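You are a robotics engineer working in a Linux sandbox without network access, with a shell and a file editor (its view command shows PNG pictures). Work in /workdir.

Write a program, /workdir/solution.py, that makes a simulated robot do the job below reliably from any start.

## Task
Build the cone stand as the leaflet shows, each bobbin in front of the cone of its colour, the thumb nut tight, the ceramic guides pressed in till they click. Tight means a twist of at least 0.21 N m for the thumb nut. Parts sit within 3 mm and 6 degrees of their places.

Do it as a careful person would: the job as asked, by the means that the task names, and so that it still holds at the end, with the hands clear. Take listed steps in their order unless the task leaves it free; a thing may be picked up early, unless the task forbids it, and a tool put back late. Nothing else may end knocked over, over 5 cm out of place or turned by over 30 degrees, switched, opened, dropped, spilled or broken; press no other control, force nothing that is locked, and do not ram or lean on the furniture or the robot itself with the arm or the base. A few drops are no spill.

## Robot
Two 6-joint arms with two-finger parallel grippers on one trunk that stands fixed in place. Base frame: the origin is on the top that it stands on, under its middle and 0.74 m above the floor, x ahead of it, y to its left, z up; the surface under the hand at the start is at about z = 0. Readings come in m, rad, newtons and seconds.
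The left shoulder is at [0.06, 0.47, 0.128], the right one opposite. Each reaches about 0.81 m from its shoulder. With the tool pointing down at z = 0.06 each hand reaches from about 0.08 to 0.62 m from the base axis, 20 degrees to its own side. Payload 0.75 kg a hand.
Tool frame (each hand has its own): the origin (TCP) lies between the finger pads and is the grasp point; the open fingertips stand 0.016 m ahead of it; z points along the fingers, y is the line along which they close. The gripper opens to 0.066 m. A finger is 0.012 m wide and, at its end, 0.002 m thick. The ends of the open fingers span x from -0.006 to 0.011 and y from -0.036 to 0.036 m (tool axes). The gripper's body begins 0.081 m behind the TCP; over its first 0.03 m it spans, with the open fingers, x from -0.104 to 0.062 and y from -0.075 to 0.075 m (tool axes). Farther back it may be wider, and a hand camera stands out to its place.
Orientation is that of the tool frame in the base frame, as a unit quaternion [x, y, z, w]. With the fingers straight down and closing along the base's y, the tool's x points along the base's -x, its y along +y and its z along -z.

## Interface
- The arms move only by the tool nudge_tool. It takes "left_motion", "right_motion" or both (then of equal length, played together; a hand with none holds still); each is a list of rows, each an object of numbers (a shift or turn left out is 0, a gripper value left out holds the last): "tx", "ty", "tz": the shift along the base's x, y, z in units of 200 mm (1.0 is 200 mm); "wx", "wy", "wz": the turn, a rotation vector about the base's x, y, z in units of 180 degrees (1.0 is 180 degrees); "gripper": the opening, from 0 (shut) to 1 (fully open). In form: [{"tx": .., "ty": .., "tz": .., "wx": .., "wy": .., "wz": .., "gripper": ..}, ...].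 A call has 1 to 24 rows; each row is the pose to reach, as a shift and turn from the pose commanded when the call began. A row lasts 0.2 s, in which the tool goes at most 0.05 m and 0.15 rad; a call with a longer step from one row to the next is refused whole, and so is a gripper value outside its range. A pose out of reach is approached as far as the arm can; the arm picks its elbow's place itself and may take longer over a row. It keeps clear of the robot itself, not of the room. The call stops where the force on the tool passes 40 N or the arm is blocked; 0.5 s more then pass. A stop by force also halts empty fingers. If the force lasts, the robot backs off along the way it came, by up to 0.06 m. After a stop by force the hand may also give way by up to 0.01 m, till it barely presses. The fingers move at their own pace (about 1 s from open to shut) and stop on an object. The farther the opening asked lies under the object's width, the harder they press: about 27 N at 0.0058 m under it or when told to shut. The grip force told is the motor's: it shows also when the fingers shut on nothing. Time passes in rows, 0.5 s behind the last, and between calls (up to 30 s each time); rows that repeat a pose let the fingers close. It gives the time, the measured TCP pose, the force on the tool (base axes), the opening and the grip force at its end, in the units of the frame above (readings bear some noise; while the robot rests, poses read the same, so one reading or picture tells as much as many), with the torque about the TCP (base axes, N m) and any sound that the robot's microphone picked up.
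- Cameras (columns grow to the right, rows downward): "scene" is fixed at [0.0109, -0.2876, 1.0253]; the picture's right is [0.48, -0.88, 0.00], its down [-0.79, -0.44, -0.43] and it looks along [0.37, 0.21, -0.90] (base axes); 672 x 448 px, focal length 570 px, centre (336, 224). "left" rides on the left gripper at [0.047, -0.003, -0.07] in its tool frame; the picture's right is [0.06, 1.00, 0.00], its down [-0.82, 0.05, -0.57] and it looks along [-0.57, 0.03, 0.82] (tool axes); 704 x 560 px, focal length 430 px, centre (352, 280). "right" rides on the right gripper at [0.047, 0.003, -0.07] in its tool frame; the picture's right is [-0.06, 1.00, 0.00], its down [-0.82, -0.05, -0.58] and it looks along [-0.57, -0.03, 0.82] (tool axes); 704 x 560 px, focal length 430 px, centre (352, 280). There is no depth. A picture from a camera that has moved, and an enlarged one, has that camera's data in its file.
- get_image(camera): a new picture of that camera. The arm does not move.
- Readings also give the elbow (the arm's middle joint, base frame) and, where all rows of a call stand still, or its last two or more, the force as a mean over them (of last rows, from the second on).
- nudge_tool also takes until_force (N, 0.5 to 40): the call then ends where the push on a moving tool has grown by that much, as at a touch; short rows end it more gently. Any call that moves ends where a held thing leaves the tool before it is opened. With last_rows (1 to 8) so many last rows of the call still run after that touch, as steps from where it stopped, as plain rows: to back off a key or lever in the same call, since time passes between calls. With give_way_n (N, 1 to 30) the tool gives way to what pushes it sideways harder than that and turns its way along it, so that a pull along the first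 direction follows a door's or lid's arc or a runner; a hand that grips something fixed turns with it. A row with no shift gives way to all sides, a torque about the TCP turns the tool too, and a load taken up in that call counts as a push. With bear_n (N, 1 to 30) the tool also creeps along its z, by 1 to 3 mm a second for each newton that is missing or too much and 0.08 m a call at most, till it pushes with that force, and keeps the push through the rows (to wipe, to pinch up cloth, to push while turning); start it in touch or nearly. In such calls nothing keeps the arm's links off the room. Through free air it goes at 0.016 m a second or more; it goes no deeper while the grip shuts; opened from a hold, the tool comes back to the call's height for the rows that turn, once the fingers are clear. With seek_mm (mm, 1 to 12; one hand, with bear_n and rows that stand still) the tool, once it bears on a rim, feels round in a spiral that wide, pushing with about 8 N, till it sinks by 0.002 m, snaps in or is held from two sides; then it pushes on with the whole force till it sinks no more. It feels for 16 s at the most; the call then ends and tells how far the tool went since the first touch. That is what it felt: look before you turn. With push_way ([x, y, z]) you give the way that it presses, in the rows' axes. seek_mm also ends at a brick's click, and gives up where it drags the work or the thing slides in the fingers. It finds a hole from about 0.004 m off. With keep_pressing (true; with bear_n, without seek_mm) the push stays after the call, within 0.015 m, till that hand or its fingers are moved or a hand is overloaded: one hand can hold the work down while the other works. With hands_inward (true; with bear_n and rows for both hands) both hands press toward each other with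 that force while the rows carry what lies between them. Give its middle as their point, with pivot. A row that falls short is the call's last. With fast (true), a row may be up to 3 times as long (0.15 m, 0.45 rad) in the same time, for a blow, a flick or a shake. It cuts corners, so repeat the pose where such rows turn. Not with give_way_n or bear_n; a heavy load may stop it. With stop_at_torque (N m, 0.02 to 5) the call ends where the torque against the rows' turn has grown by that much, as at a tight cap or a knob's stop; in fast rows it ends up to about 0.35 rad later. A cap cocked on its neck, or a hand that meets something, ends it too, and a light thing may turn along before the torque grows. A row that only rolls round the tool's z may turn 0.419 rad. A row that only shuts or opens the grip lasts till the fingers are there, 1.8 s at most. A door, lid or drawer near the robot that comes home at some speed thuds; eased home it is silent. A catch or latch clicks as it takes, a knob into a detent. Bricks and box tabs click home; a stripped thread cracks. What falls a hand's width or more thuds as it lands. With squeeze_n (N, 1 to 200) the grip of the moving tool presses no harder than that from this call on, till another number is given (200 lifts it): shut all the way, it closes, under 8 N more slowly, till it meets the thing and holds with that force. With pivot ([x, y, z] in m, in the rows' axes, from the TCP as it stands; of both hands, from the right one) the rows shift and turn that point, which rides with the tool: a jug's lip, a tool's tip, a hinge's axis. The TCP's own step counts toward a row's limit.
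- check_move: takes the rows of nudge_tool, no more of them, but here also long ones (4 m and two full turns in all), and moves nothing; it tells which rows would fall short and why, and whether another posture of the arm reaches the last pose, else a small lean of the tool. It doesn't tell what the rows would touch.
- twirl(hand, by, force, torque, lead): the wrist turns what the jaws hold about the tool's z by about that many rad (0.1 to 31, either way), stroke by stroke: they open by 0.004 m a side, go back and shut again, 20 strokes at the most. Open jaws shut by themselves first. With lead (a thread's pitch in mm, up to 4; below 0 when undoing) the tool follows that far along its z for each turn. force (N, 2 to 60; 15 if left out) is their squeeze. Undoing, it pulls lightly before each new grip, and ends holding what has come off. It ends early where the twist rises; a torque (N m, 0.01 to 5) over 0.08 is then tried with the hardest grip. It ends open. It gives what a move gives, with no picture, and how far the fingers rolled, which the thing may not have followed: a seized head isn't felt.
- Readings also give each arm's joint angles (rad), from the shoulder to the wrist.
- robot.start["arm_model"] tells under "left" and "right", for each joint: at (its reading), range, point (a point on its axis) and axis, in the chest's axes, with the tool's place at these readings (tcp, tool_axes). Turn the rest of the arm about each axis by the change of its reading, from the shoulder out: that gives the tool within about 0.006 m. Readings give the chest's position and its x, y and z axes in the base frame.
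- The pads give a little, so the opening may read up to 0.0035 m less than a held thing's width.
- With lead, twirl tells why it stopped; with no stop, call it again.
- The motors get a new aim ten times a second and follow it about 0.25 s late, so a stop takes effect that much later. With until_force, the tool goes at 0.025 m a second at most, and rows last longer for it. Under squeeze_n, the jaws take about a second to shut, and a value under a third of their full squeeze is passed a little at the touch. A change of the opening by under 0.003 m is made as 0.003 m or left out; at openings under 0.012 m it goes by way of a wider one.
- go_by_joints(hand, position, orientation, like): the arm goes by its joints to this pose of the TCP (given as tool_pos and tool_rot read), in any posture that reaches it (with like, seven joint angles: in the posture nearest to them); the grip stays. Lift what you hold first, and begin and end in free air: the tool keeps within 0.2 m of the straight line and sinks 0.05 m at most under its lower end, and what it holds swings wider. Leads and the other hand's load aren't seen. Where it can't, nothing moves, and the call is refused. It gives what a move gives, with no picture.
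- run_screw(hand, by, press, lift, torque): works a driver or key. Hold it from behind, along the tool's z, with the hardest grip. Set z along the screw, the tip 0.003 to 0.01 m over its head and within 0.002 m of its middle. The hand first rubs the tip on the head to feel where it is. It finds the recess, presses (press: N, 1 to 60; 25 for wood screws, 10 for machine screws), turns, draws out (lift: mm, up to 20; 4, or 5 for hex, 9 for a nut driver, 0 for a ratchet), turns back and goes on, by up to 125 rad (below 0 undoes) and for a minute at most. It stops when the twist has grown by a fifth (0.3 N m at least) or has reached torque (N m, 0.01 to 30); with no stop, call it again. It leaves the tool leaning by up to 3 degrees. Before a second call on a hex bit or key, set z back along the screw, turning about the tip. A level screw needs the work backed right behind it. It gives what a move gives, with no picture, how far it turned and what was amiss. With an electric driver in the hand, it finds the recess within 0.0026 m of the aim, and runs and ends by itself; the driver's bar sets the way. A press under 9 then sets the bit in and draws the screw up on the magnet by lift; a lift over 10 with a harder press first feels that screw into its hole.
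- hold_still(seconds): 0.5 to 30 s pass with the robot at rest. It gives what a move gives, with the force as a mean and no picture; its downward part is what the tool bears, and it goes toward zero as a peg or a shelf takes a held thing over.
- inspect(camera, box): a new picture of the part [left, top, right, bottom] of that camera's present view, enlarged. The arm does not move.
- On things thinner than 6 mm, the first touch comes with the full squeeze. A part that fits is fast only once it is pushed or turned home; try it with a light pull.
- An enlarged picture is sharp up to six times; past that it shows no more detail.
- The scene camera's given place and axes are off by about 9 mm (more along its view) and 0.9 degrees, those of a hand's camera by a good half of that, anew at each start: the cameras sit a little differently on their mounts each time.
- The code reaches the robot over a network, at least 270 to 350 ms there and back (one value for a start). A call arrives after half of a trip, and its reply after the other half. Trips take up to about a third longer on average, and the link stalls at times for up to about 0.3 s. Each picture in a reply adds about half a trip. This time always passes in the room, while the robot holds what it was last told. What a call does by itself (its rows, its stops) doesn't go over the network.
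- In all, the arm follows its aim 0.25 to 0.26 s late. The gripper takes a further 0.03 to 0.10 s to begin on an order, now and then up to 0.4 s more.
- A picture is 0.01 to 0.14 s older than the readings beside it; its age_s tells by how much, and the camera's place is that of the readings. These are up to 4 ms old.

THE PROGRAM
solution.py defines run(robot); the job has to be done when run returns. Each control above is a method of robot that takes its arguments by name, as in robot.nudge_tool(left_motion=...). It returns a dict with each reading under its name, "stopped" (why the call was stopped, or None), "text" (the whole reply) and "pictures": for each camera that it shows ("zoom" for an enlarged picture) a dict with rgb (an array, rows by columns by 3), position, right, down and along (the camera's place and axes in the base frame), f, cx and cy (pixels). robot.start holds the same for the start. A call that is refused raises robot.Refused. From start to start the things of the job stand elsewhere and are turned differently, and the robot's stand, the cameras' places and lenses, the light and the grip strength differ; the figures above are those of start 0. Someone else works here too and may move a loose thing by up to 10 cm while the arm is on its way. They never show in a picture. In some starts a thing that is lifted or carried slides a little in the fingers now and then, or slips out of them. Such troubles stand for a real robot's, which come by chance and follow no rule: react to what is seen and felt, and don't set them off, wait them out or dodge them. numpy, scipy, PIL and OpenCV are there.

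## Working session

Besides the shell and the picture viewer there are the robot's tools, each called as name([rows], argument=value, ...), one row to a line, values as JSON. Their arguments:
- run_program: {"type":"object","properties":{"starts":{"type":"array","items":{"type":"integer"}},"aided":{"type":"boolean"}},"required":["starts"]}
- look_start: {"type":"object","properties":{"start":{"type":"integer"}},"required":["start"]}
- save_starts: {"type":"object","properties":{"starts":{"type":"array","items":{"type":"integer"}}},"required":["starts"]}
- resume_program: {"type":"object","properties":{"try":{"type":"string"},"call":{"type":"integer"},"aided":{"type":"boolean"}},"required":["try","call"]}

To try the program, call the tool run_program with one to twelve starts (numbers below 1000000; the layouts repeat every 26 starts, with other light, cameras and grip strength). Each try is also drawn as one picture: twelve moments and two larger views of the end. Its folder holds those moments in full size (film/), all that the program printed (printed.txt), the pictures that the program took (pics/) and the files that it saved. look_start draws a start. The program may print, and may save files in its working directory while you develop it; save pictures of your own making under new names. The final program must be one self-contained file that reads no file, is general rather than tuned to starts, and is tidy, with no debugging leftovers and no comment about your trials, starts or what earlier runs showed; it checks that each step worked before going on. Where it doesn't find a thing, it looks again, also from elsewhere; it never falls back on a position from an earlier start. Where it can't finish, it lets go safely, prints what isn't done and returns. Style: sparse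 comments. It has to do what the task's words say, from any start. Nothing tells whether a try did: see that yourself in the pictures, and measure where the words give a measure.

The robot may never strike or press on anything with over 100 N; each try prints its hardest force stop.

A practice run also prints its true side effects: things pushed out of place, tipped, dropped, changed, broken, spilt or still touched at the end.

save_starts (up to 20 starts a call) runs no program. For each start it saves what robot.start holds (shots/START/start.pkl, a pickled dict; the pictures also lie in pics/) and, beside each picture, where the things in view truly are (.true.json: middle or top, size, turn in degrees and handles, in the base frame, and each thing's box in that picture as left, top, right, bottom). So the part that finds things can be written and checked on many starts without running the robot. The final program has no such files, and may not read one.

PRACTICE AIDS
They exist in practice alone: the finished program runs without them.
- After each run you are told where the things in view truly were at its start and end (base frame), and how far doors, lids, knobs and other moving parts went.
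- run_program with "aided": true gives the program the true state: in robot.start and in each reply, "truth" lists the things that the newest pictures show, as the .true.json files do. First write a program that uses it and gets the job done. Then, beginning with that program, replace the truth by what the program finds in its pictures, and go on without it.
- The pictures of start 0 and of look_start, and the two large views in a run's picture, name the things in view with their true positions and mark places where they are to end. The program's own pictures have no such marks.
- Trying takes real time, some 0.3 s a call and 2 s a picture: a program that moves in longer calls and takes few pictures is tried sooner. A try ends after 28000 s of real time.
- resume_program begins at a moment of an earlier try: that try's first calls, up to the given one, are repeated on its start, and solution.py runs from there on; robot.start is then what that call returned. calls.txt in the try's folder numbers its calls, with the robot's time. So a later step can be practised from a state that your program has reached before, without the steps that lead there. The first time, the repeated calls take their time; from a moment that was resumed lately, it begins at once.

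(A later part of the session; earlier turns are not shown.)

```bash
cd /workdir && cat src/e_arm.py src/f_eyes.py
```

```text
# ---------------------------------------------------------------- arms

class Trouble(Exception):
    """A step did not go as planned."""


class NoWay(Trouble):
    """A move cannot be made; nothing has moved."""


class Lost(Exception):
    """The job cannot go on."""


class Lag:
    """Learns by how much each joint trails its aim: an offset of the command, each joint's sag and its friction."""

    OFFSET = np.repeat([5 * MM, 0.012], 3) ** 2
    SAG = (np.array([2, 10, 5, 3, 4, 2]) * 1e-3) ** 2
    FRICTION = (np.array([1, 5, 2, 1, 1, 1]) * 1e-3) ** 2

    def __init__(self):
        self.x = np.r_[np.zeros(12), np.array([2.5, 17, 7, 2, 4, 3]) * 1e-3]
        self.P = np.diag(np.r_[self.OFFSET, self.SAG, self.FRICTION])

    @staticmethod
    def terms(T, J, way):
        inverse = np.linalg.inv(J)
        return np.hstack([inverse[:, :3], inverse[:, 3:] @ T[:3, :3], np.eye(6), np.diag(way)])

    def lead(self, T, J, way):
        return self.terms(T, J, way) @ self.x

    def wander(self, share):
        self.P += share * np.diag(np.r_[np.zeros(6), self.SAG, 0.5 * self.FRICTION])

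    def restart(self):
        """After a stop the robot's command is the measured pose."""
        self.x[:6] = self.P[:6] = self.P[:, :6] = 0
        self.P[:6, :6] = 0.3 * np.diag(self.OFFSET)
        self.wander(0.5)

    def learn(self, T, J, way, trailed, stuck):
        H, scatter = self.terms(T, J, way), np.linalg.inv(J) * np.repeat([0.7 * MM, 0.005], 3)
        noise = scatter @ scatter.T + np.diag((0.3 * self.x[12:] * stuck) ** 2)
        gain = self.P @ H.T @ np.linalg.inv(H @ self.P @ H.T + noise)
        self.x += gain @ np.clip(trailed - H @ self.x, -0.03, 0.03)
        self.x[12:] = np.clip(self.x[12:], 1e-3, 0.03)
        self.P -= gain @ H @ self.P


class Arm(Frame):
    """One arm. Its error as a frame is that of its joint readings; `hand` takes up what these don't explain."""

    JOINTS = [0, 1, 3, 4, 5, 6]
    FULL = 0.066
    SLACK = doubt(0.8, 0.15)

    def __init__(self, robot, belief, name):
        self.robot, self.name = robot, name
        model, chest = robot.start['arm_model'][name], np.array(robot.start['chest position'])
        self.limits = np.array(model['range'])[self.JOINTS]
        self.points = np.array(model['point'])[self.JOINTS] + chest
        self.axes = unit(np.array(model['axis'])[self.JOINTS])
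        self.home = pose(model['tcp'] + chest, Rotation.from_matrix(np.transpose(model['tool_axes'])).as_matrix())
        self.q = self.q_home = np.array(model['at'])[self.JOINTS]
        self.shoulder = self.points[1]
        self.offset, self.lag = np.zeros(6), Lag()
        J = self.jacobian(self.q)[:3]
        self.prior = np.linalg.inv(np.eye(6) / (3 * DEG) ** 2 + J.T @ J / (5 * MM) ** 2)
        super().__init__(belief, None, np.eye(4), self.prior)
        self.mount = inv(self.home) @ camera_pose(robot.start['pictures'][name])
        self.hand = Frame(belief, self, np.eye(4), self.SLACK)
        self.camera = Frame(belief, self.hand, self.mount, doubt(6, 0.5))
        self.fingers = Thing(belief, 'fingers')
        self.fingers.put(self.hand.T, doubt(0.3, 0.2), self.hand)
        self.load, self.parked, self.snaps = None, False, 0
        self.read(robot.start)
        self.command = self.fk(self.q)

    @property
    def T(self):
        return self.fk(self.q + self.offset)

    @property
    def tool(self):
        return self.hand.T

    def motion(self, point):
        M = np.zeros((6, len(self.belief.P)))
        M[:, self.slot] = self.jacobian(self.q + self.offset, point)
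        return M

    def correct(self, step):
        self.offset = self.offset + step

    def chain(self, q):
        T, origins, axes = np.eye(4), [], []
        for p, a, turn in zip(self.points, self.axes, q - self.q_home):
            origins.append(T[:3, :3] @ p + T[:3, 3])
            axes.append(T[:3, :3] @ a)
            R = rot(a * turn)
            T = T @ pose(p - R @ p, R)
        return T @ self.home, np.array(origins), np.array(axes)

    def fk(self, q):
        return self.chain(q)[0]

    def tool_at(self, q):
        return self.fk(q + self.offset) @ self.hand.local

    def jacobian(self, q, point=None):
        T, origins, axes = self.chain(q)
        return np.vstack([np.cross(axes, (T[:3, 3] if point is None else point) - origins).T, axes.T])

    def ik(self, T, q):
        for _ in range(25):
            now, origins, axes = self.chain(q)
            e = gap(T, now)
            if norm(e) < 1e-5:
                return q
            J = np.vstack([np.cross(axes, now[:3, 3] - origins).T, axes.T])
            step = np.linalg.solve(J.T @ J + 1e-5 * np.eye(6), J.T @ e)
            q = q + step * min(1, 0.5 / norm(step))
        return None

    def stretch(self, T):
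        """How far the wrist stands from the shoulder."""
        return norm(T[:3, 3] - 0.2 * T[:3, 2] - self.shoulder)

    def bearing(self, point):
        return float(np.arctan2(point[1] - self.shoulder[1], point[0] - self.shoulder[0]))

    def joints_for(self, T, seed=None):
        """The readings at which the tool truly stands at T, or None where it can't."""
        if self.stretch(T) > 0.592:
            return None
        if seed is None:
            seed = np.array([0, 0.2, 1.2, 0, 1.7, 0])
            seed[0] = self.q_home[0] + self.axes[0, 2] * (self.bearing(T[:3, 3] - 0.2 * T[:3, 2]) - self.bearing(self.home[:3, 3]))
            now, _, axes = self.chain(seed)
            seed[5] = rotvec(turn_onto(T[:3, 2], now[:3, 2]) @ T[:3, :3] @ now[:3, :3].T) @ axes[5]
        q = self.ik(T @ inv(self.hand.local), seed + self.offset)
        if q is None:
            return None
        q = q - self.offset
        low, high = self.limits[:, 0] + 0.05, self.limits[:, 1] - 0.05
        low[2], low[4] = 0.4, 0.25
        return q if (q > low).all() and (q < high).all() else None

    def line(self, goal, q=None, step=0.03, turn=0.1):
        """Joint readings along a straight line to the goal, or None where it leaves the arm's reach."""
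        q = self.q if q is None else q
        start, path = self.tool_at(q), []
        d = gap(goal, start)
        n = int(max(1, np.ceil(norm(d[:3]) / step), np.ceil(norm(d[3:]) / turn)))
        for i in range(1, n + 1):
            q = self.joints_for(shifted(start, d * i / n), q)
            if q is None:
                return None
            path.append(q)
        return path

    def stand_at(self, q):
        kept = np.exp(-norm(q - self.q) / 0.8 - 0.003)
        self.hand.local = shifted(np.eye(4), gap(self.hand.local, np.eye(4)) * kept)
        self.hand.fade(kept, (1 - kept ** 2) * self.SLACK)
        self.q = q

    def read(self, reply):
        key = self.name + '_'
        T = pose(reply[key + 'tool_pos'], Rotation.from_quat(reply[key + 'tool_rot']).as_matrix())
        coarse = np.array(reply[key + 'joint angles'])[self.JOINTS]
        weight = np.r_[np.full(3, 1 / 0.1e-3), np.full(3, 1 / 0.7e-3)]
        J = self.jacobian(coarse) * weight[:, None]
        self.stand_at(coarse + np.linalg.solve(J.T @ J + np.eye(6) / 1e-3 ** 2, J.T @ (gap(T, self.fk(coarse)) * weight)))
        self.opening = reply[key + 'opening']
        self.force = np.array(reply.get(key + 'mean force', reply[key + 'ft_force']))
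        self.twist = float(np.array(reply[key + 'torque']) @ T[:3, 2])
        self.snaps += any(word in str(reply.get('heard')) for word in ('snap', 'click'))

    def view(self, picture):
        q = self.ik(camera_pose(picture) @ inv(self.mount), self.q)
        self.stand_at(self.q if q is None else q)
        self.fingers.shape = finger_shape(self.opening)
        return View(picture, self.camera)

    def hide_fingers(self, view):
        mask = np.zeros((view.h, view.w), np.uint8)
        for side in (-1, 1):
            uv = view.project(apply(self.fingers.T, finger_points(FINGER_OUTLINE, self.opening, side) * MM))
            cv2.fillPoly(mask, [np.rint(uv).astype(np.int32)], 1)
            cv2.polylines(mask, [np.rint(uv).astype(np.int32)], True, 1, int(3 + view.f / 70))
        view.blocked = mask > 0
        return view

    def send(self, aims, grip=None, **options):
        """Plays joint aims as rows. Returns why it stopped, or None."""
        poses, last = [], self.command
        for q in aims:
            T = self.fk(q)
            d = gap(T, last)
            n = int(max(1, np.ceil(norm(d[:3]) / 0.049), np.ceil(norm(d[3:]) / 0.147)))
            poses += [shifted(last, d * i / n) for i in range(1, n + 1)]
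            last = T
        while poses:
            rows = []
            for T in poses[:24]:
                d = gap(T, self.command)
                if rows and norm(d[3:]) > 2.9:
                    break
                rows.append(dict(zip(('tx', 'ty', 'tz', 'wx', 'wy', 'wz'), map(float, np.r_[d[:3] / 0.2, d[3:] / np.pi]))))
                if grip is not None:
                    rows[-1]['gripper'] = float(np.clip(grip / self.FULL, 0, 1))
            stopped = self.play(rows, poses[len(rows) - 1], **options)
            poses = poses[len(rows):]
            if stopped:
                return stopped
        return None

    def play(self, rows, command, **options):
        try:
            reply = self.robot.nudge_tool(**{self.name + '_motion': rows}, **options)
        except self.robot.Refused as refusal:
            raise Trouble(f'a move of the {self.name} arm was refused: {refusal}')
        self.read(reply)
        self.command, self.parked = command, False
        if reply['stopped']:
            self.command = self.fk(self.q)
            self.lag.restart()
        return reply['stopped']

    def grip(self, opening, **options):
        self.play([{'gripper': float(np.clip(opening / self.FULL, 0, 1))}] * 2, self.command, **options)

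    def holds(self, part):
        give = 9 if part.kind in SQUEEZE else 4.5
        return -give < self.opening / MM - HOLDS[part.kind][1] < 3.5

    def led(self, q, way):
        return q + self.lag.lead(self.fk(q), self.jacobian(q), way)

    def follow(self, path, grip=None, learn=True, **options):
        """Follows joint readings, leading each joint by its lag. Learns from the move unless it is one in touch."""
        aims, way, before = [], np.zeros(6), self.q
        for q0, q in zip([before] + path, path):
            way = np.where(np.abs(q - q0) > 2e-4, np.clip((q - q0) / 1.5e-3, -1, 1), way)
            aims.append(self.led(q, way))
        stopped = self.send(aims + [aims[-1], self.led(path[-1], 0.5 * way)], grip, **options)
        self.lag.wander(0.015 + 0.3 * min(norm((self.q - before)[:5]), 1.5))
        if learn and not stopped:
            stuck = np.abs(self.q - before) < 1e-3
            self.lag.learn(self.fk(self.q), self.jacobian(self.q), way, aims[-1] - self.q, stuck)
        if self.load and ('left the tool' in str(stopped) or not self.holds(self.load)):
            raise Trouble(f'the {self.load.kind} slipped in the fingers')
        return stopped

    def go(self, goal, step=0.03, **options):
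        path = self.line(goal, step=step, turn=3.3 * step)
        if path is None:
            raise NoWay(f'the {self.name} arm cannot reach {np.round(goal[:3, 3], 3)}')
        return self.follow(path, **options)

    def settle(self, goal, across=0.8 * MM, tries=4):
        for _ in range(tries):
            d = gap(goal, self.tool)
            if norm(d[:2]) < across and abs(d[2]) < 1.5 * across and norm(d[3:]) < 0.8 * DEG:
                break
            self.go(goal, 0.015)
# ---------------------------------------------------------------- looking

class Eyes:
    """Keeps the belief in step with what the hand cameras show."""

    def __init__(self, robot):
        self.robot, self.belief = robot, Belief()
        self.left, self.right = self.arms = [Arm(robot, self.belief, name) for name in ('left', 'right')]
        self.things, self.back = [], 0.495
        self.wood = {arm.camera: WOOD for arm in self.arms}
        self.base = self.add('base')
        self.trays = {arm: self.add(arm.name + ' tray') for arm in self.arms}

    def add(self, kind):
        self.things.append(Thing(self.belief, kind))
        return self.things[-1]

    def known(self):
        return [t for t in self.things if t.known]

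    def picture(self, arm, box=None):
        if box is None:
            return self.robot.get_image(camera=arm.name)['pictures'][arm.name]
        return self.robot.inspect(camera=arm.name, box=[int(v) for v in box])['pictures']['zoom']

    def look(self, arm, box=None):
        return arm.hide_fingers(arm.view(self.picture(arm, box)))

    def arm_of(self, view):
        return next(arm for arm in self.arms if arm.camera is view.camera)

    def zoom(self, view, point, size):
        """An enlarged picture of what lies round a point of this view."""
        view.T = view.camera.T
        half = np.clip(size * view.f / norm(point - view.T[:3, 3]) / view.h, 0.09, 0.5) * np.array([view.w, view.h])
        middle = np.clip(view.project(point), half, (view.w, view.h) - half)
        return self.look(self.arm_of(view), np.r_[middle - half, middle + half])

    def compare(self, view, things, absent=()):
        """A fit of these things to the view; other known things only hide them."""
        L, G = self.belief.factor(np.vstack([f.motion(f.T[:3, 3]) for f in [view.camera, *things]]))
        bodies = [Body(t.shape, t.T, L[6 * i + 6:6 * i + 12]) for i, t in enumerate(things)]
        bodies += [Body(t.shape, t.T, traced=False) for t in self.known() if t not in things and t not in absent]
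        view.T = view.camera.T
        fit = Fit(view, bodies, L[:6])
        fit.gain = G
        return fit

    def accept(self, fit):
        self.belief.update(fit.gain, fit.z, fit.cov)
        fit.view.T = fit.view.camera.T

    def find_fingers(self, arm, picture):
        fit = self.compare(arm.view(picture), [arm.fingers]).solve(14, 0.85)
        if fit.score > 0.75:
            self.accept(fit)
        return fit.score > 0.75

    def colour_of(self, fit, thing, body):
        """The likeliest of the thing's colours and how well it is met."""
        tones = surface_tones(fit.view, fit.bodies, body) - self.wood[fit.view.camera]
        if len(tones) < 5:
            return thing.colour, None
        met = {name: float(np.quantile(likeness(tones, np.array(wanted)), 0.7)) for name, wanted in COLOURS[thing.kind].items()}
        name = max(met, key=met.get)
        return name, met[name]

    def in_view(self, view, thing):
        P = apply(thing.T, thing.shape.skin[::3])
        return (view.clear(view.project(P)) & ((P - view.T[:3, 3]) @ view.T[:3, 2] > 0.02)).mean()

    def vagueness(self, view, thing):
        """By how much the thing may stand elsewhere, as the camera sees it."""
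        H = (thing.motion(thing.middle) - view.camera.motion(thing.middle))[:3]
        return float(np.sqrt(np.trace(H @ self.belief.P @ H.T)))

    def sift(self, view, things, tries):
        """Fits the things, leaving out those that don't show. Returns the fit, those in it and the rest."""
        least = {t: 0.55 if t.large and self.vagueness(view, t) > 4 * MM else 0.4 for t in things}
        missing = []
        while things:
            fit = self.compare(view, things, missing).solve(tries, 0.65)
            poor = [t for t, b in zip(things, fit.bodies) if not self.convincing(fit, t, b, least[t]) and b.seen > 8]
            if not poor:
                return fit, things, missing
            missing += poor
            things = [t for t in things if t not in poor]
        return None, [], missing

    def track(self, view):
        """Fits known things to the view. Returns those that it shows and those that are not where they were."""
        view.T = view.camera.T
        shares = {t: self.in_view(view, t) for t in self.known()}
        slivers = [t for t in shares if t.large and shares[t] < 0.15 and self.vagueness(view, t) > 3 * MM]
        things = [t for t in shares if shares[t] > 0.02 and not any(t.rides_on(s) for s in slivers)]
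        anchors = [t for t in things if t.large and shares[t] > 0.25]
        result = self.sift(view, things, 3)
        supports = np.array([t.support for t in anchors])
        if (supports < 0.55).any():
            before = self.belief.P.copy()
            self.doubt_all(view, anchors)
            wide = self.sift(view, things, 5)
            gains = np.array([t.support for t in anchors]) - supports
            if gains.sum() > 0.15 and (supports + gains)[gains.argmax()] > 0.62:
                result = wide
            else:
                self.belief.P = before
        fit, things, missing = result
        if fit:
            self.accept(fit)
            self.note_wood(fit, things)
        view.T = view.camera.T
        return [t for i, t in enumerate(things) if fit.bodies[i].seen > 8], missing

    def doubt_all(self, view, anchors):
        """Allows for an earlier misfit of the arm or of the large things."""
        arm = self.arm_of(view)
        arm.loosen(0.15 * arm.prior)
        for thing in anchors:
            thing.loosen(doubt((6, 6, 0.5), (0.1, 0.1, 2)))

    def recheck(self, view, thing, slack):
        """Lets a thing move within the slack where it then fits the view clearly better."""
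        near = self.compare(view, [thing]).solve()
        before = self.belief.P.copy()
        thing.loosen(slack)
        far = self.compare(view, [thing]).solve(1 if near.score > 0.75 else 5, 0.7)
        if far.score > max(near.score + 0.07, 0.5):
            self.accept(far)
        else:
            self.belief.P = before

    def convincing(self, fit, thing, body, least):
        colour, met = self.colour_of(fit, thing, body)
        thing.support = body.support + (0 if met is None else 0.3 * min(met - 0.5, 0))
        if thing.support > least + 0.1 and thing.colour is None:
            thing.colour = colour
        return thing.support > least and thing.colour in (None, colour)

    def note_wood(self, fit, things):
        for thing, body in zip(things, fit.bodies):
            if thing in self.trays.values():
                tones = surface_tones(fit.view, fit.bodies, body, 14)
                if len(tones) > 30:
                    self.wood[fit.view.camera] = np.median(tones, 0)

    def level_at(self, x, y):
        for thing, top in [(self.base, PLATE_TOP)] + [(tray, TRAY_TOP) for tray in self.trays.values()]:
            if thing.known and (np.abs(apply(inv(thing.T), (x, y, 0))[:2]) < thing.shape.high[:2]).all():
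                return thing.T[2, 3] + top * MM
        return 0.0

    def guesses(self, view, thing, centre, radius):
        """Likely resting poses of the thing round a centre, with their scores."""
        shape = thing.shape
        pixel = norm(view.T[:3, 3] - np.r_[centre[:2], 0]) / view.f
        width = 8 if thing.large else 1.6 + 0.03 * shape.radius / pixel
        tile = 0.12 if thing.large else np.clip(30 * width * pixel, 0.025, 0.04)
        tones = tone(np.exp(view.smooth) - 40) - self.wood[view.camera]
        painted = np.max([likeness(tones, np.array(wanted)) for name, wanted in COLOURS[thing.kind].items()
                          if thing.colour in (None, name)], 0)
        borders = spaced(-radius, radius, tile)
        line, tile, poses = (borders[1:] + borders[:-1]) / 2, borders[1] - borders[0], []
        turn = np.clip(1.5 * width * pixel / shape.radius, (6 if thing.large else 10) * DEG, 20 * DEG)
        for x, y in [centre[:2] + (a, b) for a in line for b in line if np.hypot(a, b) < radius + tile / 2]:
            for tilt in TILTS.get(thing.kind, (0,)):
                span = HEADINGS.get(thing.kind, 180 if tilt else 0) * DEG
                level = 0.0 if thing.large else self.level_at(x, y)
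                poses += [resting(shape, heading, tilt * DEG, x, y, level) for heading in spaced(-span, span, turn)]
        found = []
        for score, T in scan(view, shape, poses, tile, width, painted):
            if len(found) == 4 or score < max([0.6] + [0.75 * s for s, _ in found]):
                break
            middle = apply(T, shape.centre)
            same = any(norm(middle - apply(F, shape.centre)) < 0.3 * shape.radius and norm(gap(T, F)[3:]) < 0.6 for _, F in found)
            if not same and (thing.large or self.room_for(thing, T) > -3 * MM):
                found.append((score, T))
        if thing is self.base:
            found += [(score, T @ flat_pose(0, 0, 0, np.pi)) for score, T in found]
        return found

    def room_for(self, thing, T):
        P = apply(T, thing.shape.centre + 0.8 * (thing.shape.skin - thing.shape.centre))
        return min([t.shape.distance(apply(inv(t.T), P)).min() for t in self.known() if t is not thing and not t.large], default=1.0)

    def suppose(self, view, thing, T, cov):
        """Puts a thing where a picture suggests it, so that it shares the camera's error in the plane."""
        thing.put(T, cov)
        thing.tie(view.camera.motion(T[:3, 3]) * np.array([1, 1, 0, 0, 0, 1])[:, None])

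    def trials(self, view, thing, centre, radius):
        """Fits the thing at each likely pose. Returns merit, start, doubt and fit, the best first."""
        view.T = view.camera.T
        others = [t for t in self.known() if t.large and self.in_view(view, t) > 0.1]
        tried = []
        for score, T in self.guesses(view, thing, np.asarray(centre), radius):
            middle = T[:3, :3] @ thing.shape.centre
            if thing.large:
                priors = [doubt((15, 15, 0), (0, 0, 5), middle)]
            else:
                spin = 8 if thing.kind in HEADINGS or abs(T[2, 2]) < 0.9 else 0
                priors = [doubt((4, 4, 1.5), (0.5, 0.5, spin), middle), doubt(4, (12, 12, spin), middle)]
            for n, prior in enumerate(priors):
                self.suppose(view, thing, T, prior)
                fit = self.compare(view, [thing] + others).solve(2 if thing.large else 1, 0.7)
                self.convincing(fit, thing, fit.bodies[0], 1.0)
                merit = thing.support - 0.1 * n - 0.05 * (T[2, 2] < -0.5) - 1.5 / (fit.bodies[0].seen + 1)
                tried.append((merit + 0.3 * score, (merit, T, prior, fit)))
        thing.known = False
        view.T = view.camera.T
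        return [trial for _, trial in sorted(tried, key=lambda t: -t[0])]

    def closer(self, view, thing, trials):
        """Tries again, in enlarged pictures, the few places that look promising."""
        places = []
        for merit, _, _, fit in trials:
            middle = apply(fit.bodies[0].T, thing.shape.centre)
            if merit > 0.3 and len(places) < 3 and all(norm(middle - p) > thing.shape.radius for p in places):
                places.append(middle)
                yield from self.trials(self.zoom(view, middle, 1.2 * thing.shape.radius + 0.012), thing, middle, 0.012)[:1]

    def hunt(self, view, thing, centre, radius):
        """Looks for a thing round a centre. Where it isn't found, the belief stays as it was."""
        before = thing.known, thing.parent, thing.local, self.belief.P.copy()
        thing.known = False
        trials = self.trials(view, thing, centre, radius)
        for merit, T, prior, fit in trials[:1] if thing.large else self.closer(view, thing, trials):
            colour, met = self.colour_of(fit, thing, fit.bodies[0])
            if merit > 0.55 and met is not None:
                self.suppose(fit.view, thing, T, prior)
                self.accept(fit)
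                thing.colour, thing.sought = colour, False
                self.back = max(self.back, apply(thing.T, thing.shape.skin)[:, 0].max() + 0.005)
                return True
        thing.known, thing.parent, thing.local, self.belief.P = before
        return False
```

```bash
cd /workdir && cat src/g_hands.py src/h_find.py src/i_plan.py
```

```text
# ---------------------------------------------------------------- moving about

def raised(T, height):
    return pose(EZ * height) @ T


class Hands(Eyes):
    """Finds free ways for the hands and what they hold."""

    def __init__(self, robot):
        super().__init__(robot)
        self.pole = unit(np.array(robot.start['pictures']['scene']['position']) - 0.08 * EZ)

    def fixed_room(self, P):
        """How far each point is from the camera's pole and the leaflet."""
        up = P - 0.08 * EZ
        pole = np.sqrt(np.einsum('ij,ij->i', up, up) - np.maximum(up @ self.pole, 0) ** 2 + 1e-9) - 0.03
        foot = np.sqrt(P[:, 0] ** 2 + P[:, 1] ** 2 + np.maximum(up[:, 2], 0) ** 2) - 0.05
        leaflet = (self.back - P[:, 0]) * np.cos(27 * DEG) + P[:, 2] * np.sin(27 * DEG)
        return np.minimum(np.minimum(pole, foot), leaflet)

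    def room(self, P, margin=0.0, ignore=()):
        """How far points keep from the fixed and the known things, beyond a margin; 30 mm at the most."""
        margin = margin + np.zeros(len(P))
        least = min(0.03, (np.minimum(self.fixed_room(P), P[:, 2]) - margin).min())
        columns = np.ascontiguousarray(P.T)
        low, high, widest = columns.min(1), columns.max(1), margin.max()
        for thing in self.known():
            T, shape = thing.T, thing.shape
            middle = T[:3, :3] @ shape.centre + T[:3, 3]
            if thing not in ignore and np.maximum(low - middle, middle - high).max() - shape.radius - widest < least:
                local = T[:3, :3].T @ (columns - T[:3, 3:])
                near = np.maximum(shape.low[:, None] - local, local - shape.high[:, None]).max(0) - margin < least
                if near.any():
                    least = min(least, (shape.distance(local.T[near]) - margin[near]).min())
        return least

    def hand_room(self, arm, T, opening, ignore=(), q=None):
        P, margin = hand_points(opening)
        P = apply(T, P)
        if q is not None:
            joints = arm.chain(q)[1]
            P = np.vstack([P, np.linspace(joints[2], T[:3, 3] - 0.2 * T[:3, 2], 10)])
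            margin = np.r_[margin, np.full(10, 0.045)]
        return self.room(P, margin, (*ignore, arm.load))

    def way_room(self, arm, q, opening):
        T = arm.tool_at(q)
        room = self.hand_room(arm, T, opening, q=q)
        if arm.load:
            room = min(room, self.room(apply(T @ arm.load.local, arm.load.shape.skin), ignore=[arm.load]))
        return room

    def lifted(self, arm, q, level):
        """A way straight up to a level, drawn in towards the shoulder where the arm is too short."""
        T = arm.tool_at(q)
        if level <= T[2, 3]:
            return [q]
        inwards = unit((arm.shoulder - T[:3, 3]) * (1, 1, 0))
        for pull in (0, 0.015, 0.03, 0.06, 0.1):
            path = arm.line(pose(inwards * pull + EZ * (level - T[2, 3])) @ T, q)
            if path:
                return [q] + path
        return None

    def leg(self, arm, q, level, aside):
        path = self.lifted(arm, q, level)
        if path and any(aside):
            more = arm.line(pose(aside) @ arm.tool_at(path[-1]), path[-1])
            return more and path + path[-1:] + more
        return path

    def route(self, arm, goal, opening, wanted=0.016):
        """Up, across and down again, as low as leaves room; with a step aside where that is needed."""
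        ends = [self.way_room(arm, q, opening) for q in (arm.q, goal)]
        best, lowest = (-1.0, None), min(arm.tool[2, 3], arm.tool_at(goal)[2, 3])
        inwards = np.sign(arm.shoulder[1])
        for aside, level in product(((0, 0, 0), (0.05, 0, 0), (0, 0.06 * inwards, 0), (-0.05, 0, 0)), np.arange(lowest, 0.37, 0.025)):
            up, down = self.leg(arm, arm.q, level, aside), self.leg(arm, goal, level, aside)
            if not up or not down:
                continue
            d = gap(arm.tool_at(down[-1]), arm.tool_at(up[-1]))
            n = int(max(1, np.ceil(norm(d[:3]) / 0.03), np.ceil(np.abs(down[-1] - up[-1]).max() / 0.11)))
            across = list(np.linspace(up[-1], down[-1], n + 1)[1:])
            needs = [(q, min([wanted] + [ends[0] + 0.004 * (i + 1)] * (len(up) == 1) + [ends[1] + 0.004 * (n - i - 1)] * (len(down) == 1)))
                     for i, q in enumerate(across)]
            needs += [(q, min(end - MM, wanted / 2)) for leg, end in zip((up, down), ends) for q in leg[1:]]
            spare = 1.0
            for q, need in needs:
                spare = min(spare, self.way_room(arm, q, opening) - need)
                if spare < best[0] + 0.1 * MM:
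                    break
            else:
                best = spare, up[1:] + up[1:][-1:] + across + down[::-1][:-1] + down[:len(down) > 1]
                if spare > -0.1 * MM:
                    break
        if best[0] < -wanted / 2:
            raise NoWay(f'no free way for the {arm.name} hand')
        return best[1]

    def travel(self, arm, goal, opening=None):
        opening, q = None if arm.load else opening, arm.joints_for(goal)
        if q is None:
            raise NoWay(f'the {arm.name} arm cannot reach {np.round(goal[:3, 3], 3)}')
        stopped = arm.follow(self.route(arm, q, max(arm.opening, opening or 0)), opening)
        if stopped:
            raise Trouble(f'the {arm.name} hand was stopped on its way: {stopped}')

    def viewpoints(self, arm, target, distance):
        """Free poses from which the camera has the target well before it, the handiest first."""
        poses, others = [], [Body(t.shape, t.T) for t in self.known() if not t.large and norm(t.middle - target) > 0.015]
        for turn in np.array([0, -30, 30, -60, 60, -90, 90]) * DEG:
            for tilt in np.array([0, 15, 30]) * DEG:
                R = hand_axes(0.6 * arm.bearing(target) + turn, tilt)
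                eye = target - R @ (-np.sin(20 * DEG), 0, np.cos(20 * DEG)) * distance
                T = pose(eye - R @ arm.camera.local[:3, 3], R)
                if 0.27 < arm.stretch(T) < 0.575:
                    hidden = first_hit(others, eye, (target - eye)[None])[0] < 0.95
                    poses.append((abs(turn) + 2 * tilt + 2 * hidden, T))
        for _, T in sorted(poses, key=lambda p: p[0]):
            q = arm.joints_for(T)
            if q is not None and self.way_room(arm, q, arm.FULL) > 0.02:
                yield T
# ---------------------------------------------------------------- finding things

class Finder(Hands):
    """Moves the cameras till things are found."""

    SURVEY_LEVEL = 0.26
    TABLE = [(x, y) for x in (0.16, 0.31, 0.46) for y in spaced(-0.56, 0.56, 0.16)]

    def park(self, arm):
        if not arm.parked:
            place = arm.shoulder * (1, 0.9, 0) + (0.17, 0, self.SURVEY_LEVEL)
            self.travel(arm, pose(place, hand_axes(0.0)), arm.FULL)
            arm.parked = True

    def use(self, arm):
        """Gets the other arm out of the way."""
        self.park(self.left if arm is self.right else self.right)

    def view_of(self, arm, target, distance, nth=0):
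        """Takes the camera to the nth handiest place before a target and refreshes all that it shows."""
        self.use(arm)
        for n, T in enumerate(self.viewpoints(arm, np.asarray(target, float), distance)):
            if nth <= n < nth + 4:
                try:
                    self.travel(arm, T, arm.FULL)
                except NoWay:
                    continue
                return self.refresh(arm)
        return None

    def refresh(self, arm):
        """Looks, and follows up loose things that have been moved."""
        view = self.look(arm)
        view.shown, missing = self.track(view)
        if [thing for thing in missing if thing.large and self.follow_up(view, thing)]:
            view.shown, missing = self.track(view)
        for thing in missing:
            self.follow_up(view, thing)
        return view

    def follow_up(self, view, thing):
        near = thing.large or norm(thing.middle - view.T[:3, 3]) < 0.4
        free = not (thing.fitted or thing.sought or any(thing is arm.load for arm in self.arms))
        return near and free and self.in_view(view, thing) > 0.6 and self.look_round(view, thing)

    def look_round(self, view, thing):
        """Hunts in this view round the place where the thing last was."""
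        thing.sought = True
        for radius in (0.12,) if thing.large else (0.04, 0.13):
            if self.hunt(view, thing, thing.middle, radius):
                view.shown.append(thing)
                return True
        return False

    def search(self, thing, centre):
        """Looks over the table, outwards from a centre, and then once more from other sides."""
        thing.known = False
        places = [centre[:2]] + sorted(self.TABLE, key=lambda p: norm(p - np.array(centre[:2])))
        for nth in (0, 3):
            for x, y in places:
                arm = self.left if y > 0.1 else self.right if y < -0.1 else thing.arm
                view = self.view_of(arm, (x, y, 0), 0.37 if thing.large else 0.28, nth)
                if view and self.hunt(view, thing, (x, y), 0.17 if thing.large else 0.12):
                    view.shown.append(thing)
                    return view
        raise Lost(f'the {thing.kind} is nowhere to be seen')

    def locate(self, thing):
        """Gets a fresh view of a thing, wherever it now is."""
        y = thing.middle[1]
        arm = self.left if y > 0.1 else self.right if y < -0.2 else thing.arm
        for nth in (0, 3):
            view = self.view_of(arm, thing.middle, 0.33 if thing.large else 0.22, nth)
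            if view and (thing in view.shown or self.look_round(view, thing)):
                thing.sought = False
                return view
        return self.search(thing, thing.middle)

    def calibrate(self):
        for arm in self.arms:
            arm.follow(self.lifted(arm, arm.q, self.SURVEY_LEVEL) or [arm.q], arm.FULL)
        for arm in self.arms:
            if not self.find_fingers(arm, self.picture(arm)):
                self.park(arm)
                if not self.find_fingers(arm, self.picture(arm)):
                    raise Lost(f'the {arm.name} camera does not show its fingers')

    def survey(self):
        self.calibrate()
        self.base.arm = self.right
        self.search(self.base, (0.35, -0.1))
        for arm, centre in ((self.right, (0.37, -0.37)), (self.left, (0.35, 0.2))):
            self.survey_tray(arm, centre)
            self.view_of(arm, (self.base.middle + 2 * self.trays[arm].middle) / 3 * (1, 1, 0), 0.3, 1)

    def survey_tray(self, arm, centre):
        tray = self.trays[arm]
        tray.arm = arm
        self.search(tray, centre)
        parts = []
        for kind, x, y, z, turn in TRAYS[tray.kind]:
            part = self.add(kind)
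            part.arm, part.home = arm, (x, y, z)
            part.put(tray.T @ flat_pose(x * MM, y * MM, z * MM, turn * DEG),
                     doubt((1.5, 1.5, 0.5), (0.3, 0.3, 2 * (kind in HEADINGS))), tray)
            parts.append(part)
        view = self.view_of(arm, tray.at(20), 0.35)
        shown = view.shown if view else []
        for part in parts:
            if part not in shown:
                shown += self.locate(part).shown
# ---------------------------------------------------------------- choosing holds

def heading_of(tool):
    return float(np.arctan2(-tool[0, 1], tool[1, 1]))


def hold_on(part, R, upturned):
    """The tool's pose in the part's axes. The nut is held on the wrist's axis."""
    height = UPTURNED[part.kind] if upturned and part.kind in UPTURNED else HOLDS[part.kind][0]
    return pose(EZ * height * MM - R @ (TIP * (part.kind != 'nut', 1, 1)), R)


class Seat:
    """Where a part goes on its parent. It meets the parent `entry` above that and is let go `drop` above; in mm."""

    def __init__(self, parent, x, y, z, entry, drop=0.0):
        self.parent, self.local = parent, pose(np.array([x, y, z]) * MM)
        self.entry, self.drop = entry * MM, drop * MM

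    def at(self, height=0.0):
        return self.parent.T @ self.local @ pose(EZ * height)

    def offset(self, part):
        return apply(inv(self.at()), part.T[:3, 3])

    def turn(self, part):
        """By how much the part is turned in the seat, where that makes a difference."""
        period = HOLDS[part.kind][2] * DEG
        return wrap(yaw_of(inv(self.at()) @ part.T), period) if period else 0.0

    def has(self, part):
        lean = angle_between(part.axis, self.at()[:3, 2])
        return norm(self.offset(part)) < 2.6 * MM and max(lean, abs(self.turn(part))) < 5.5 * DEG


class Spot:
    """A free place to lay a part down."""

    def __init__(self, T, drop=0.0):
        self.T, self.entry, self.drop = T, drop + 0.02, drop

    def at(self, height=0.0):
        return raised(self.T, height)


class Planner(Finder):
    """Chooses how to hold things. A hold that leaves no room for error costs more than is fair."""

    FAIR = 3.5

    def rough_cost(self, arm, tool, rise):
        stretch = max(arm.stretch(tool), arm.stretch(raised(tool, rise)))
        if stretch > 0.588 or tool[2, 2] > -0.45 or abs(tool[2, 1]) > 0.55:
            return np.inf
        away = abs(wrap(heading_of(tool) - arm.bearing(tool[:3, 3])))
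        return (0.5 * np.arccos(min(-tool[2, 2], 1)) + abs(tool[2, 1]) + 0.4 * away + 25 * max(stretch - 0.55, 0)
                + self.FAIR * (stretch > 0.582))

    def tight_cost(self, arm, thing, tool, rise, opening):
        """How cramped a grasp is; infinite where the hand can't get there and straight up from there."""
        body = self.room(apply(tool, BODY_POINTS), ignore=[thing])
        tips = self.room(apply(tool, hand_points(opening)[0][len(BODY_POINTS):]), ignore=[thing])
        q = arm.joints_for(tool) if body > 4 * MM and tips > -0.5 * MM else None
        if q is None or arm.joints_for(raised(tool, rise), q) is None:
            return np.inf
        if any(self.hand_room(arm, raised(tool, h), opening, [thing], q) < -0.5 * MM for h in spaced(0, rise, 0.025)):
            return np.inf
        marginal = body < 8 * MM or q[4] < 0.4 or np.abs(arm.limits - q[:, None]).min() < 0.16
        return (0.3 * max(2 - tips / MM, 0) + 0.06 * max(25 - body / MM, 0) + self.FAIR * marginal
                + 3 * max(0.8 - q[4], 0) + 3 * max(q[4] - 2.0, 0) + 2 * max(abs(q[5]) - 2.6, 0))

    def cheapest(self, arm, thing, T, holds, rise, opening, bound=np.inf):
        """The cost and the best of these holds on a thing at T, if it beats the bound."""
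        best = None
        for rough, hold in sorted(((self.rough_cost(arm, T @ h, rise), h) for h in holds), key=lambda c: c[0]):
            if rough >= bound:
                break
            cost = rough + self.tight_cost(arm, thing, T @ hold, rise, min(opening, arm.FULL))
            if cost < bound:
                bound, best = cost, hold
        return (np.inf if best is None else bound), best

    def holds_round(self, part, T, hold):
        """The holds that are the same as this one, as the part looks the same when turned."""
        period = HOLDS[part.kind][2]
        level = 0 if period else np.arctan2(T[2, 1], T[2, 0]) - np.arctan2(hold[1, 1], hold[0, 1]) + np.pi / 2
        return [flat_pose(0, 0, 0, level + a) @ hold for a in np.arange(0, 360, period or 15) * DEG]

    def way_in(self, arm, part, hold, seat, bound=np.inf):
        T = seat.at(seat.drop)
        return self.cheapest(arm, part, T, self.holds_round(part, T, hold), seat.entry - seat.drop + 0.02,
                             (HOLDS[part.kind][1] + 6) * MM, bound)

    def plan(self, arm, part, T, seat, most):
        """A hold that serves both for taking the part at T and for seating it, or None."""
        leans = [angle_between(pose_[:3, 2], EZ) for pose_ in (T, seat.at())]
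        tilts = np.arange(-172.5, 181, 7.5) * DEG
        shyness = 0
        if isinstance(seat, Seat) and part.kind == 'nut':
            tilts, shyness = tilts[np.abs(tilts) < 10 * DEG], 8

        def least(tilt):
            return 0.5 * sum(abs(abs(tilt) - lean) for lean in leans) + shyness * abs(tilt)

        rise = self.rise(part, T)
        for spare in (12, 7):
            bound, best = most, None
            for tilt in sorted(tilts, key=least):
                if least(tilt) >= bound or max(abs(abs(tilt) - lean) for lean in leans) > 63 * DEG:
                    continue
                holds = self.holds_round(part, T, hold_on(part, hand_axes(0.0, tilt), T[2, 2] < -0.7))
                cost, hold = self.cheapest(arm, part, T, holds, rise, (HOLDS[part.kind][1] + spare) * MM, bound)
                if hold is not None:
                    cost += shyness * abs(tilt)
                    cost += self.way_in(arm, part, hold, seat, bound - cost)[0]
                    if cost < bound:
                        bound, best = cost, (hold, spare * MM)
            if best:
                return best
        return None

    def rise(self, part, T):
        """How far the part has to be lifted to come free."""
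        P = apply(T, part.shape.skin)
        return next((h for h in spaced(0.045, 0.125, 0.01) if self.room(P + EZ * h, ignore=[part]) > 0.008), 0.045)

    def places(self, arm, part):
        """Free places on the trays or the table with room for the part, the handiest first."""
        grid = [(x, y) for x in spaced(0.15, 0.42, 0.03) for y in spaced(-0.57, 0.33, 0.03)]
        size = min(norm(part.shape.high - part.shape.low) / 2 + 0.015, 0.06)
        disc = np.array([(r * np.cos(a), r * np.sin(a)) for r in spaced(0, size, 0.01) for a in spaced(0, 6, 0.4)])
        given = []
        for place in sorted(np.array(grid), key=lambda p: abs(norm(p - arm.shoulder[:2]) - 0.36) + 0.1 * abs(p[1])):
            level = self.level_at(*place)
            if (all(norm(place - other) > 0.07 for other in given)
                    and self.room(np.c_[place + disc, np.full(len(disc), level + 3 * MM)], ignore=[part]) > 2.5 * MM
                    and all(abs(self.level_at(*p) - level) < MM for p in place + disc[-16:])):
                given.append(place)
                yield (*place, level)

    def standing(self, arm, part, place, drop=0.0):
        return [] if part.kind in SLENDER else [Spot(resting(part.shape, arm.bearing(place), 0, *place), drop)]

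    def lying(self, arm, part, place, drop=0.0):
        poses = [resting(part.shape, arm.bearing(place) + turn * DEG, tilt * DEG, *place)
                 for tilt in TILTS.get(part.kind, ()) if 0 < tilt < 180 for turn in (180, 0, 90, -90)]
        return [Spot(T, drop) for T in poses if self.room(apply(raised(T, 0.008), part.shape.skin), ignore=[part]) > 0.007]

    def stopovers(self, part, seat, most):
        """Spots from which the part can go on: standing ones, then lying ones."""
        arm, upright = part.arm, []
        for place in islice(self.places(arm, part), 4):
            for spot in self.standing(arm, part, place):
                if self.plan(arm, part, spot.T, seat, most):
                    upright.append(spot)
                    yield spot
        for place in islice(self.places(arm, part), 4 * (part.axis[2] < 0.7)):
            for spot in self.lying(arm, part, place)[:2]:
                if any(self.plan(arm, part, spot.T, goal, most) for goal in upright[:1] + [seat]):
                    yield spot

    def choose(self, part, seat, fussy):
        """The arm, hold and goal for the part's next trip: straight to its seat, or to a spot from which it can get there."""
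        arms = sorted(self.arms, key=lambda arm: arm is not part.arm)
        for most in (self.FAIR, np.inf) if fussy else (np.inf,):
            for arm in arms[:1 if part.kind == 'nut' else 2]:
                plan = self.plan(arm, part, part.T, seat, most)
                if plan:
                    return arm, plan, seat
            for spot in self.stopovers(part, seat, most):
                for arm in arms:
                    plan = self.plan(arm, part, part.T, spot, most)
                    if plan:
                        return arm, plan, spot
        raise NoWay(f'no hand can get at the {part.kind}')
```

```bash
cd /workdir && cat src/j_handle.py
```

```text
# ---------------------------------------------------------------- handling things

class Handler(Planner):
    """Picks things up and sets them into their seats."""

    def __init__(self, robot):
        super().__init__(robot)
        self.worker, self.origin = self.right, None

    def glance(self, arm, thing, *slacks):
        """A close look, in which the thing has to show. It may have moved within the slacks, the least first."""
        view = self.look(arm)
        for slack in slacks or [None]:
            if slack is not None:
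                self.recheck(view, thing, slack)
            shown, missing = self.track(view)
            if thing in shown:
                break
        else:
            raise Trouble(f'the {thing.kind} does not show where it should be')
        if self.base in missing and self.in_view(view, self.base) > 0.3:
            self.base.sought = True
            raise Trouble('the base does not show where it should be')

    def see_load(self, arm):
        """The load may have slid or turned between the fingers."""
        part = arm.load
        pivot = TIP - part.local[:3, 3]
        part.loosen(doubt((0.3, 0.05, 0.3), (0.1, 0.5, 0.1), pivot))
        self.glance(arm, part, doubt((4, 0.3, 4), (3, 12, 3), pivot), doubt((8, 0.5, 12), (5, 25, 5), pivot))

    def jostle(self, thing):
        """What has been touched may have shifted within its play."""
        if thing.large:
            thing.loosen(doubt((0.2, 0.2, 0) if thing is self.base else (1, 1, 0), (0, 0, 0.2)))
        else:
            for other in self.known():
                if other is thing or other.parent is thing:
                    other.loosen(doubt(0.2, (0.4, 0.4, 1.2)))
            if thing.parent is not None:
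                self.jostle(thing.parent)

    def lift(self, arm, height, opening=None):
        for share in (1, 0.6, 0.3):
            path = self.lifted(arm, arm.q, arm.tool[2, 3] + share * height)
            if path:
                return arm.follow(path, opening)
        return None

    def pick(self, arm, part, hold, spare):
        axes, rise = (part.T @ hold)[:3, :3], self.rise(part, part.T)
        slack = doubt((4, 4, 1), 3, part.T[:3, :3] @ part.shape.centre)

        def tool():
            return pose(apply(part.T, apply(hold, TIP)) - axes @ TIP, axes)

        above = max(apply(part.T, part.shape.skin)[:, 2].max() - apply(tool(), TIP)[2], 0) + 0.012
        self.use(arm)
        self.travel(arm, raised(tool(), above + 0.015), min(HOLDS[part.kind][1] * MM + spare + 2 * MM, arm.FULL))
        self.glance(arm, part, slack)
        arm.settle(raised(tool(), above), 1.5 * MM)
        self.glance(arm, part, slack)
        arm.go(tool(), 0.012)
        if norm(gap(tool(), arm.tool)[:3]) > 5 * MM:
            raise Trouble(f'the fingers do not get round the {part.kind}')
        arm.settle(tool())
        self.origin = part.T, part.parent
        self.take_up(arm, part)
        self.jostle(self.origin[1] or self.trays[arm])
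        self.lift(arm, rise)

    def take_up(self, arm, part):
        arm.grip(0, squeeze_n=SQUEEZE.get(part.kind, 200))
        if not arm.holds(part):
            raise Trouble(f'the fingers closed to {arm.opening / MM:.0f} mm on the {part.kind}')
        local = inv(arm.tool) @ part.T
        grip = apply(local, EZ * HOLDS[part.kind][0] * MM)
        local[1, 3] -= grip[1]
        part.reset(arm.hand, local, doubt((1, 0.3, 1), (1.5, 2, 1.5), grip * (1, 0, 1) - local[:3, 3]))
        if part.kind in SQUEEZE:
            part.shape = Squashed(part.shape, local[1, :3], arm.opening / HOLDS[part.kind][1] / MM)
        arm.load = part

    def aim(self, arm, seat, height, axes):
        """The tool pose, near these axes, that has the load in line with its seat and so far above it."""
        part, target = arm.load, seat.at(height)
        R = axes @ part.local[:3, :3]
        R = turn_onto(R[:, 2], target[:3, 2]) @ R
        period = HOLDS[part.kind][2]
        if period:
            R = rot(target[:3, 2] * wrap(rotvec(target[:3, :3] @ R.T) @ target[:3, 2], period * DEG)) @ R
        return pose(target[:3, 3], R) @ inv(part.local)

    def bring(self, arm, seat):
        """Carries the load to just above a seat. Returns the hand's axes there."""
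        part, axes = arm.load, None
        for _ in range(3):
            hold = inv(part.local)
            end = self.way_in(arm, part, hold, seat)[1]
            if end is None:
                raise NoWay(f'the {part.kind} cannot be set down as it is held')
            axes = (seat.at() @ end)[:3, :3]
            self.travel(arm, self.aim(arm, seat, seat.entry + 0.02, axes))
            self.see_load(arm)
            change = gap(inv(part.local), hold)
            if norm(change[:3]) < 4 * MM and norm(change[3:]) < 6 * DEG:
                break
        return axes

    def line_up(self, arm, seat, axes):
        for height in (6, 4, 6, 4):
            arm.go(self.aim(arm, seat, seat.entry + height * MM, axes), 0.008)
            if norm(seat.offset(arm.load)[:2]) < 0.8 * MM:
                break

    def mate(self, arm, seat):
        """Feels the load into its seat: line up, dip in, and where it lands on a rim, look again."""
        part, axes = arm.load, self.bring(arm, seat)
        arm.go(self.aim(arm, seat, seat.entry + 0.01, axes), 0.008)
        depth = max(seat.entry - 0.007, min(seat.drop, seat.entry - 0.006))
        for _ in range(8):
            self.see_load(arm)
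            self.line_up(arm, seat, axes)
            arm.go(self.aim(arm, seat, depth, axes), 0.004, learn=False)
            if seat.offset(part)[2] < seat.entry - 3 * MM:
                self.see_load(arm)
                if seat.offset(part)[2] < seat.entry - 2.5 * MM and self.slide_home(arm, seat, axes):
                    return
            self.jostle(seat.parent)
            arm.go(self.aim(arm, seat, seat.entry + 0.008, axes), 0.008, learn=False)
        raise Trouble(f'the {part.kind} does not go in')

    def open_width(self, arm, part):
        return min((HOLDS[part.kind][1] + 6) * MM, arm.FULL)

    def lowest(self, arm, seat, axes):
        """The least height over its seat at which the load can be let go with room for the fingers."""
        opening = self.open_width(arm, arm.load)
        return next((height for height in spaced(seat.drop, seat.drop + 0.012, MM)
                     if self.hand_room(arm, self.aim(arm, seat, height, axes), opening) > 0.3 * seat.drop), seat.drop)

    def slide_home(self, arm, seat, axes):
        for extra in (0, 2, 5):
            low = self.lowest(arm, seat, axes)
            if seat.offset(arm.load)[2] < low + 1.5 * MM + 0.2 * seat.drop:
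                return True
            arm.go(self.aim(arm, seat, low - extra * MM, axes), 0.01, learn=False)
            self.see_load(arm)
        return seat.offset(arm.load)[2] < self.lowest(arm, seat, axes) + 2.5 * MM

    def let_go(self, arm, T, cov, parent=None):
        part, arm.load = arm.load, None
        for _ in range(3):
            arm.grip(self.open_width(arm, part))
            if arm.opening > self.open_width(arm, part) - 3 * MM:
                break
            arm.grip(0)
            self.lift(arm, 0.006)
        part.put(T, cov, parent)
        part.shape = SHAPES[part.kind]
        self.lift(arm, max(apply(T, part.shape.skin)[:, 2].max() - apply(arm.tool, TIP)[2], 0) + 0.02)

    def lay_down(self, arm, spot):
        part, axes = arm.load, self.bring(arm, spot)
        arm.go(self.aim(arm, spot, spot.drop + 6 * MM, axes), 0.01)
        arm.go(self.aim(arm, spot, spot.drop, axes), 0.004, learn=False)
        self.let_go(arm, raised(part.T, spot.T[2, 3] - part.T[2, 3]), doubt((2, 2, 1), 3))

    def put_aside(self, arm):
        """Puts the load back into its block, or down on any free place."""
        part = arm.load
        if part.kind in SLENDER:
            home = Seat(self.trays[part.arm], *part.home, SLENDER[part.kind])
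            if self.way_in(arm, part, inv(part.local), home)[1] is not None:
                self.mate(arm, home)
                return self.release(arm, part, home)
        for drop in (0, 4 * MM, 10 * MM):
            for place in islice(self.places(arm, part), 8):
                for spot in self.standing(arm, part, place, drop) + self.lying(arm, part, place, drop):
                    if self.way_in(arm, part, inv(part.local), spot)[1] is not None:
                        return self.lay_down(arm, spot)
        raise NoWay(f'there is no place to lay the {part.kind} down')

    def release(self, arm, part, seat):
        self.let_go(arm, seat.at() @ flat_pose(0, 0, 0, seat.turn(part)), doubt((0.3, 0.3, 1.5), 1.0), seat.parent)
        self.check_seated(arm, part, seat)

    def check_seated(self, arm, part, seat):
        self.jostle(seat.parent)
        self.glance(arm, part, doubt((1, 1, 8), 4))
        if not seat.has(part):
            raise Trouble(f'the {part.kind} sits {norm(seat.offset(part)) / MM:.0f} mm off its place')

    def note_loss(self, arm, seat):
        """A thing that has slipped out is first sought where it would fall to."""
        part, arm.load = arm.load, None
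        part.shape = SHAPES[part.kind]
        x, y, _ = part.middle
        for T, parent in (self.origin, (seat.at(), seat.parent)):
            if norm(apply(T, part.shape.centre)[:2] - (x, y)) < 0.015:
                return part.put(T, doubt((2, 2, 3), 2), parent)
        part.put(resting(part.shape, 0, 0, x, y, self.level_at(x, y)), doubt(5, 5))
        part.known = False

    def recover(self, arm, part, seat):
        """Brings the hand back to free air, holding the part only if it truly is in the fingers."""
        if arm.load:
            arm.grip(0)
            if not arm.holds(part):
                self.note_loss(arm, seat)
        if arm.load:
            self.lift(arm, self.rise(part, part.T))
        else:
            arm.grip(min(max(arm.opening + 6 * MM, (HOLDS[part.kind][1] + 8) * MM), arm.FULL))
            self.lift(arm, 0.05)

    def fetch(self, part, seat):
        """Gets the part into a hand that can seat it. Returns that arm, or None where the part is in its seat."""
        for trip in range(5):
            self.locate(part)
            if seat.has(part):
                return part.put(seat.at() @ flat_pose(0, 0, 0, seat.turn(part)), doubt(0.7, 1.0), seat.parent)
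            arm, (hold, spare), goal = self.choose(part, seat, trip < 3)
            self.worker = arm
            self.pick(arm, part, hold, spare)
            if goal is seat:
                return arm
            self.lay_down(arm, goal)
        raise Trouble(f'the {part.kind} cannot be brought into reach')

    def fit_part(self, part, seat, finish):
        """Seats a part, taking it up again after any mishap."""
        failures, self.worker = 0, part.arm
        for _ in range(10):
            try:
                if self.base.sought:
                    self.locate(self.base)
                if self.worker.load and failures % 2 == 0:
                    self.put_aside(self.worker)
                arm = self.worker if self.worker.load else self.fetch(part, seat)
                if arm:
                    self.mate(arm, seat)
                    finish(arm, part, seat)
                part.fitted = True
                return
            except Trouble as trouble:
                print(f'{trouble}; trying again')
                failures = failures + 1 if self.worker.load else 0
                try:
                    self.recover(self.worker, part, seat)
                except Trouble:
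                    self.recover(self.worker, part, seat)
        raise Lost(f'the {part.kind} could not be fitted')
```

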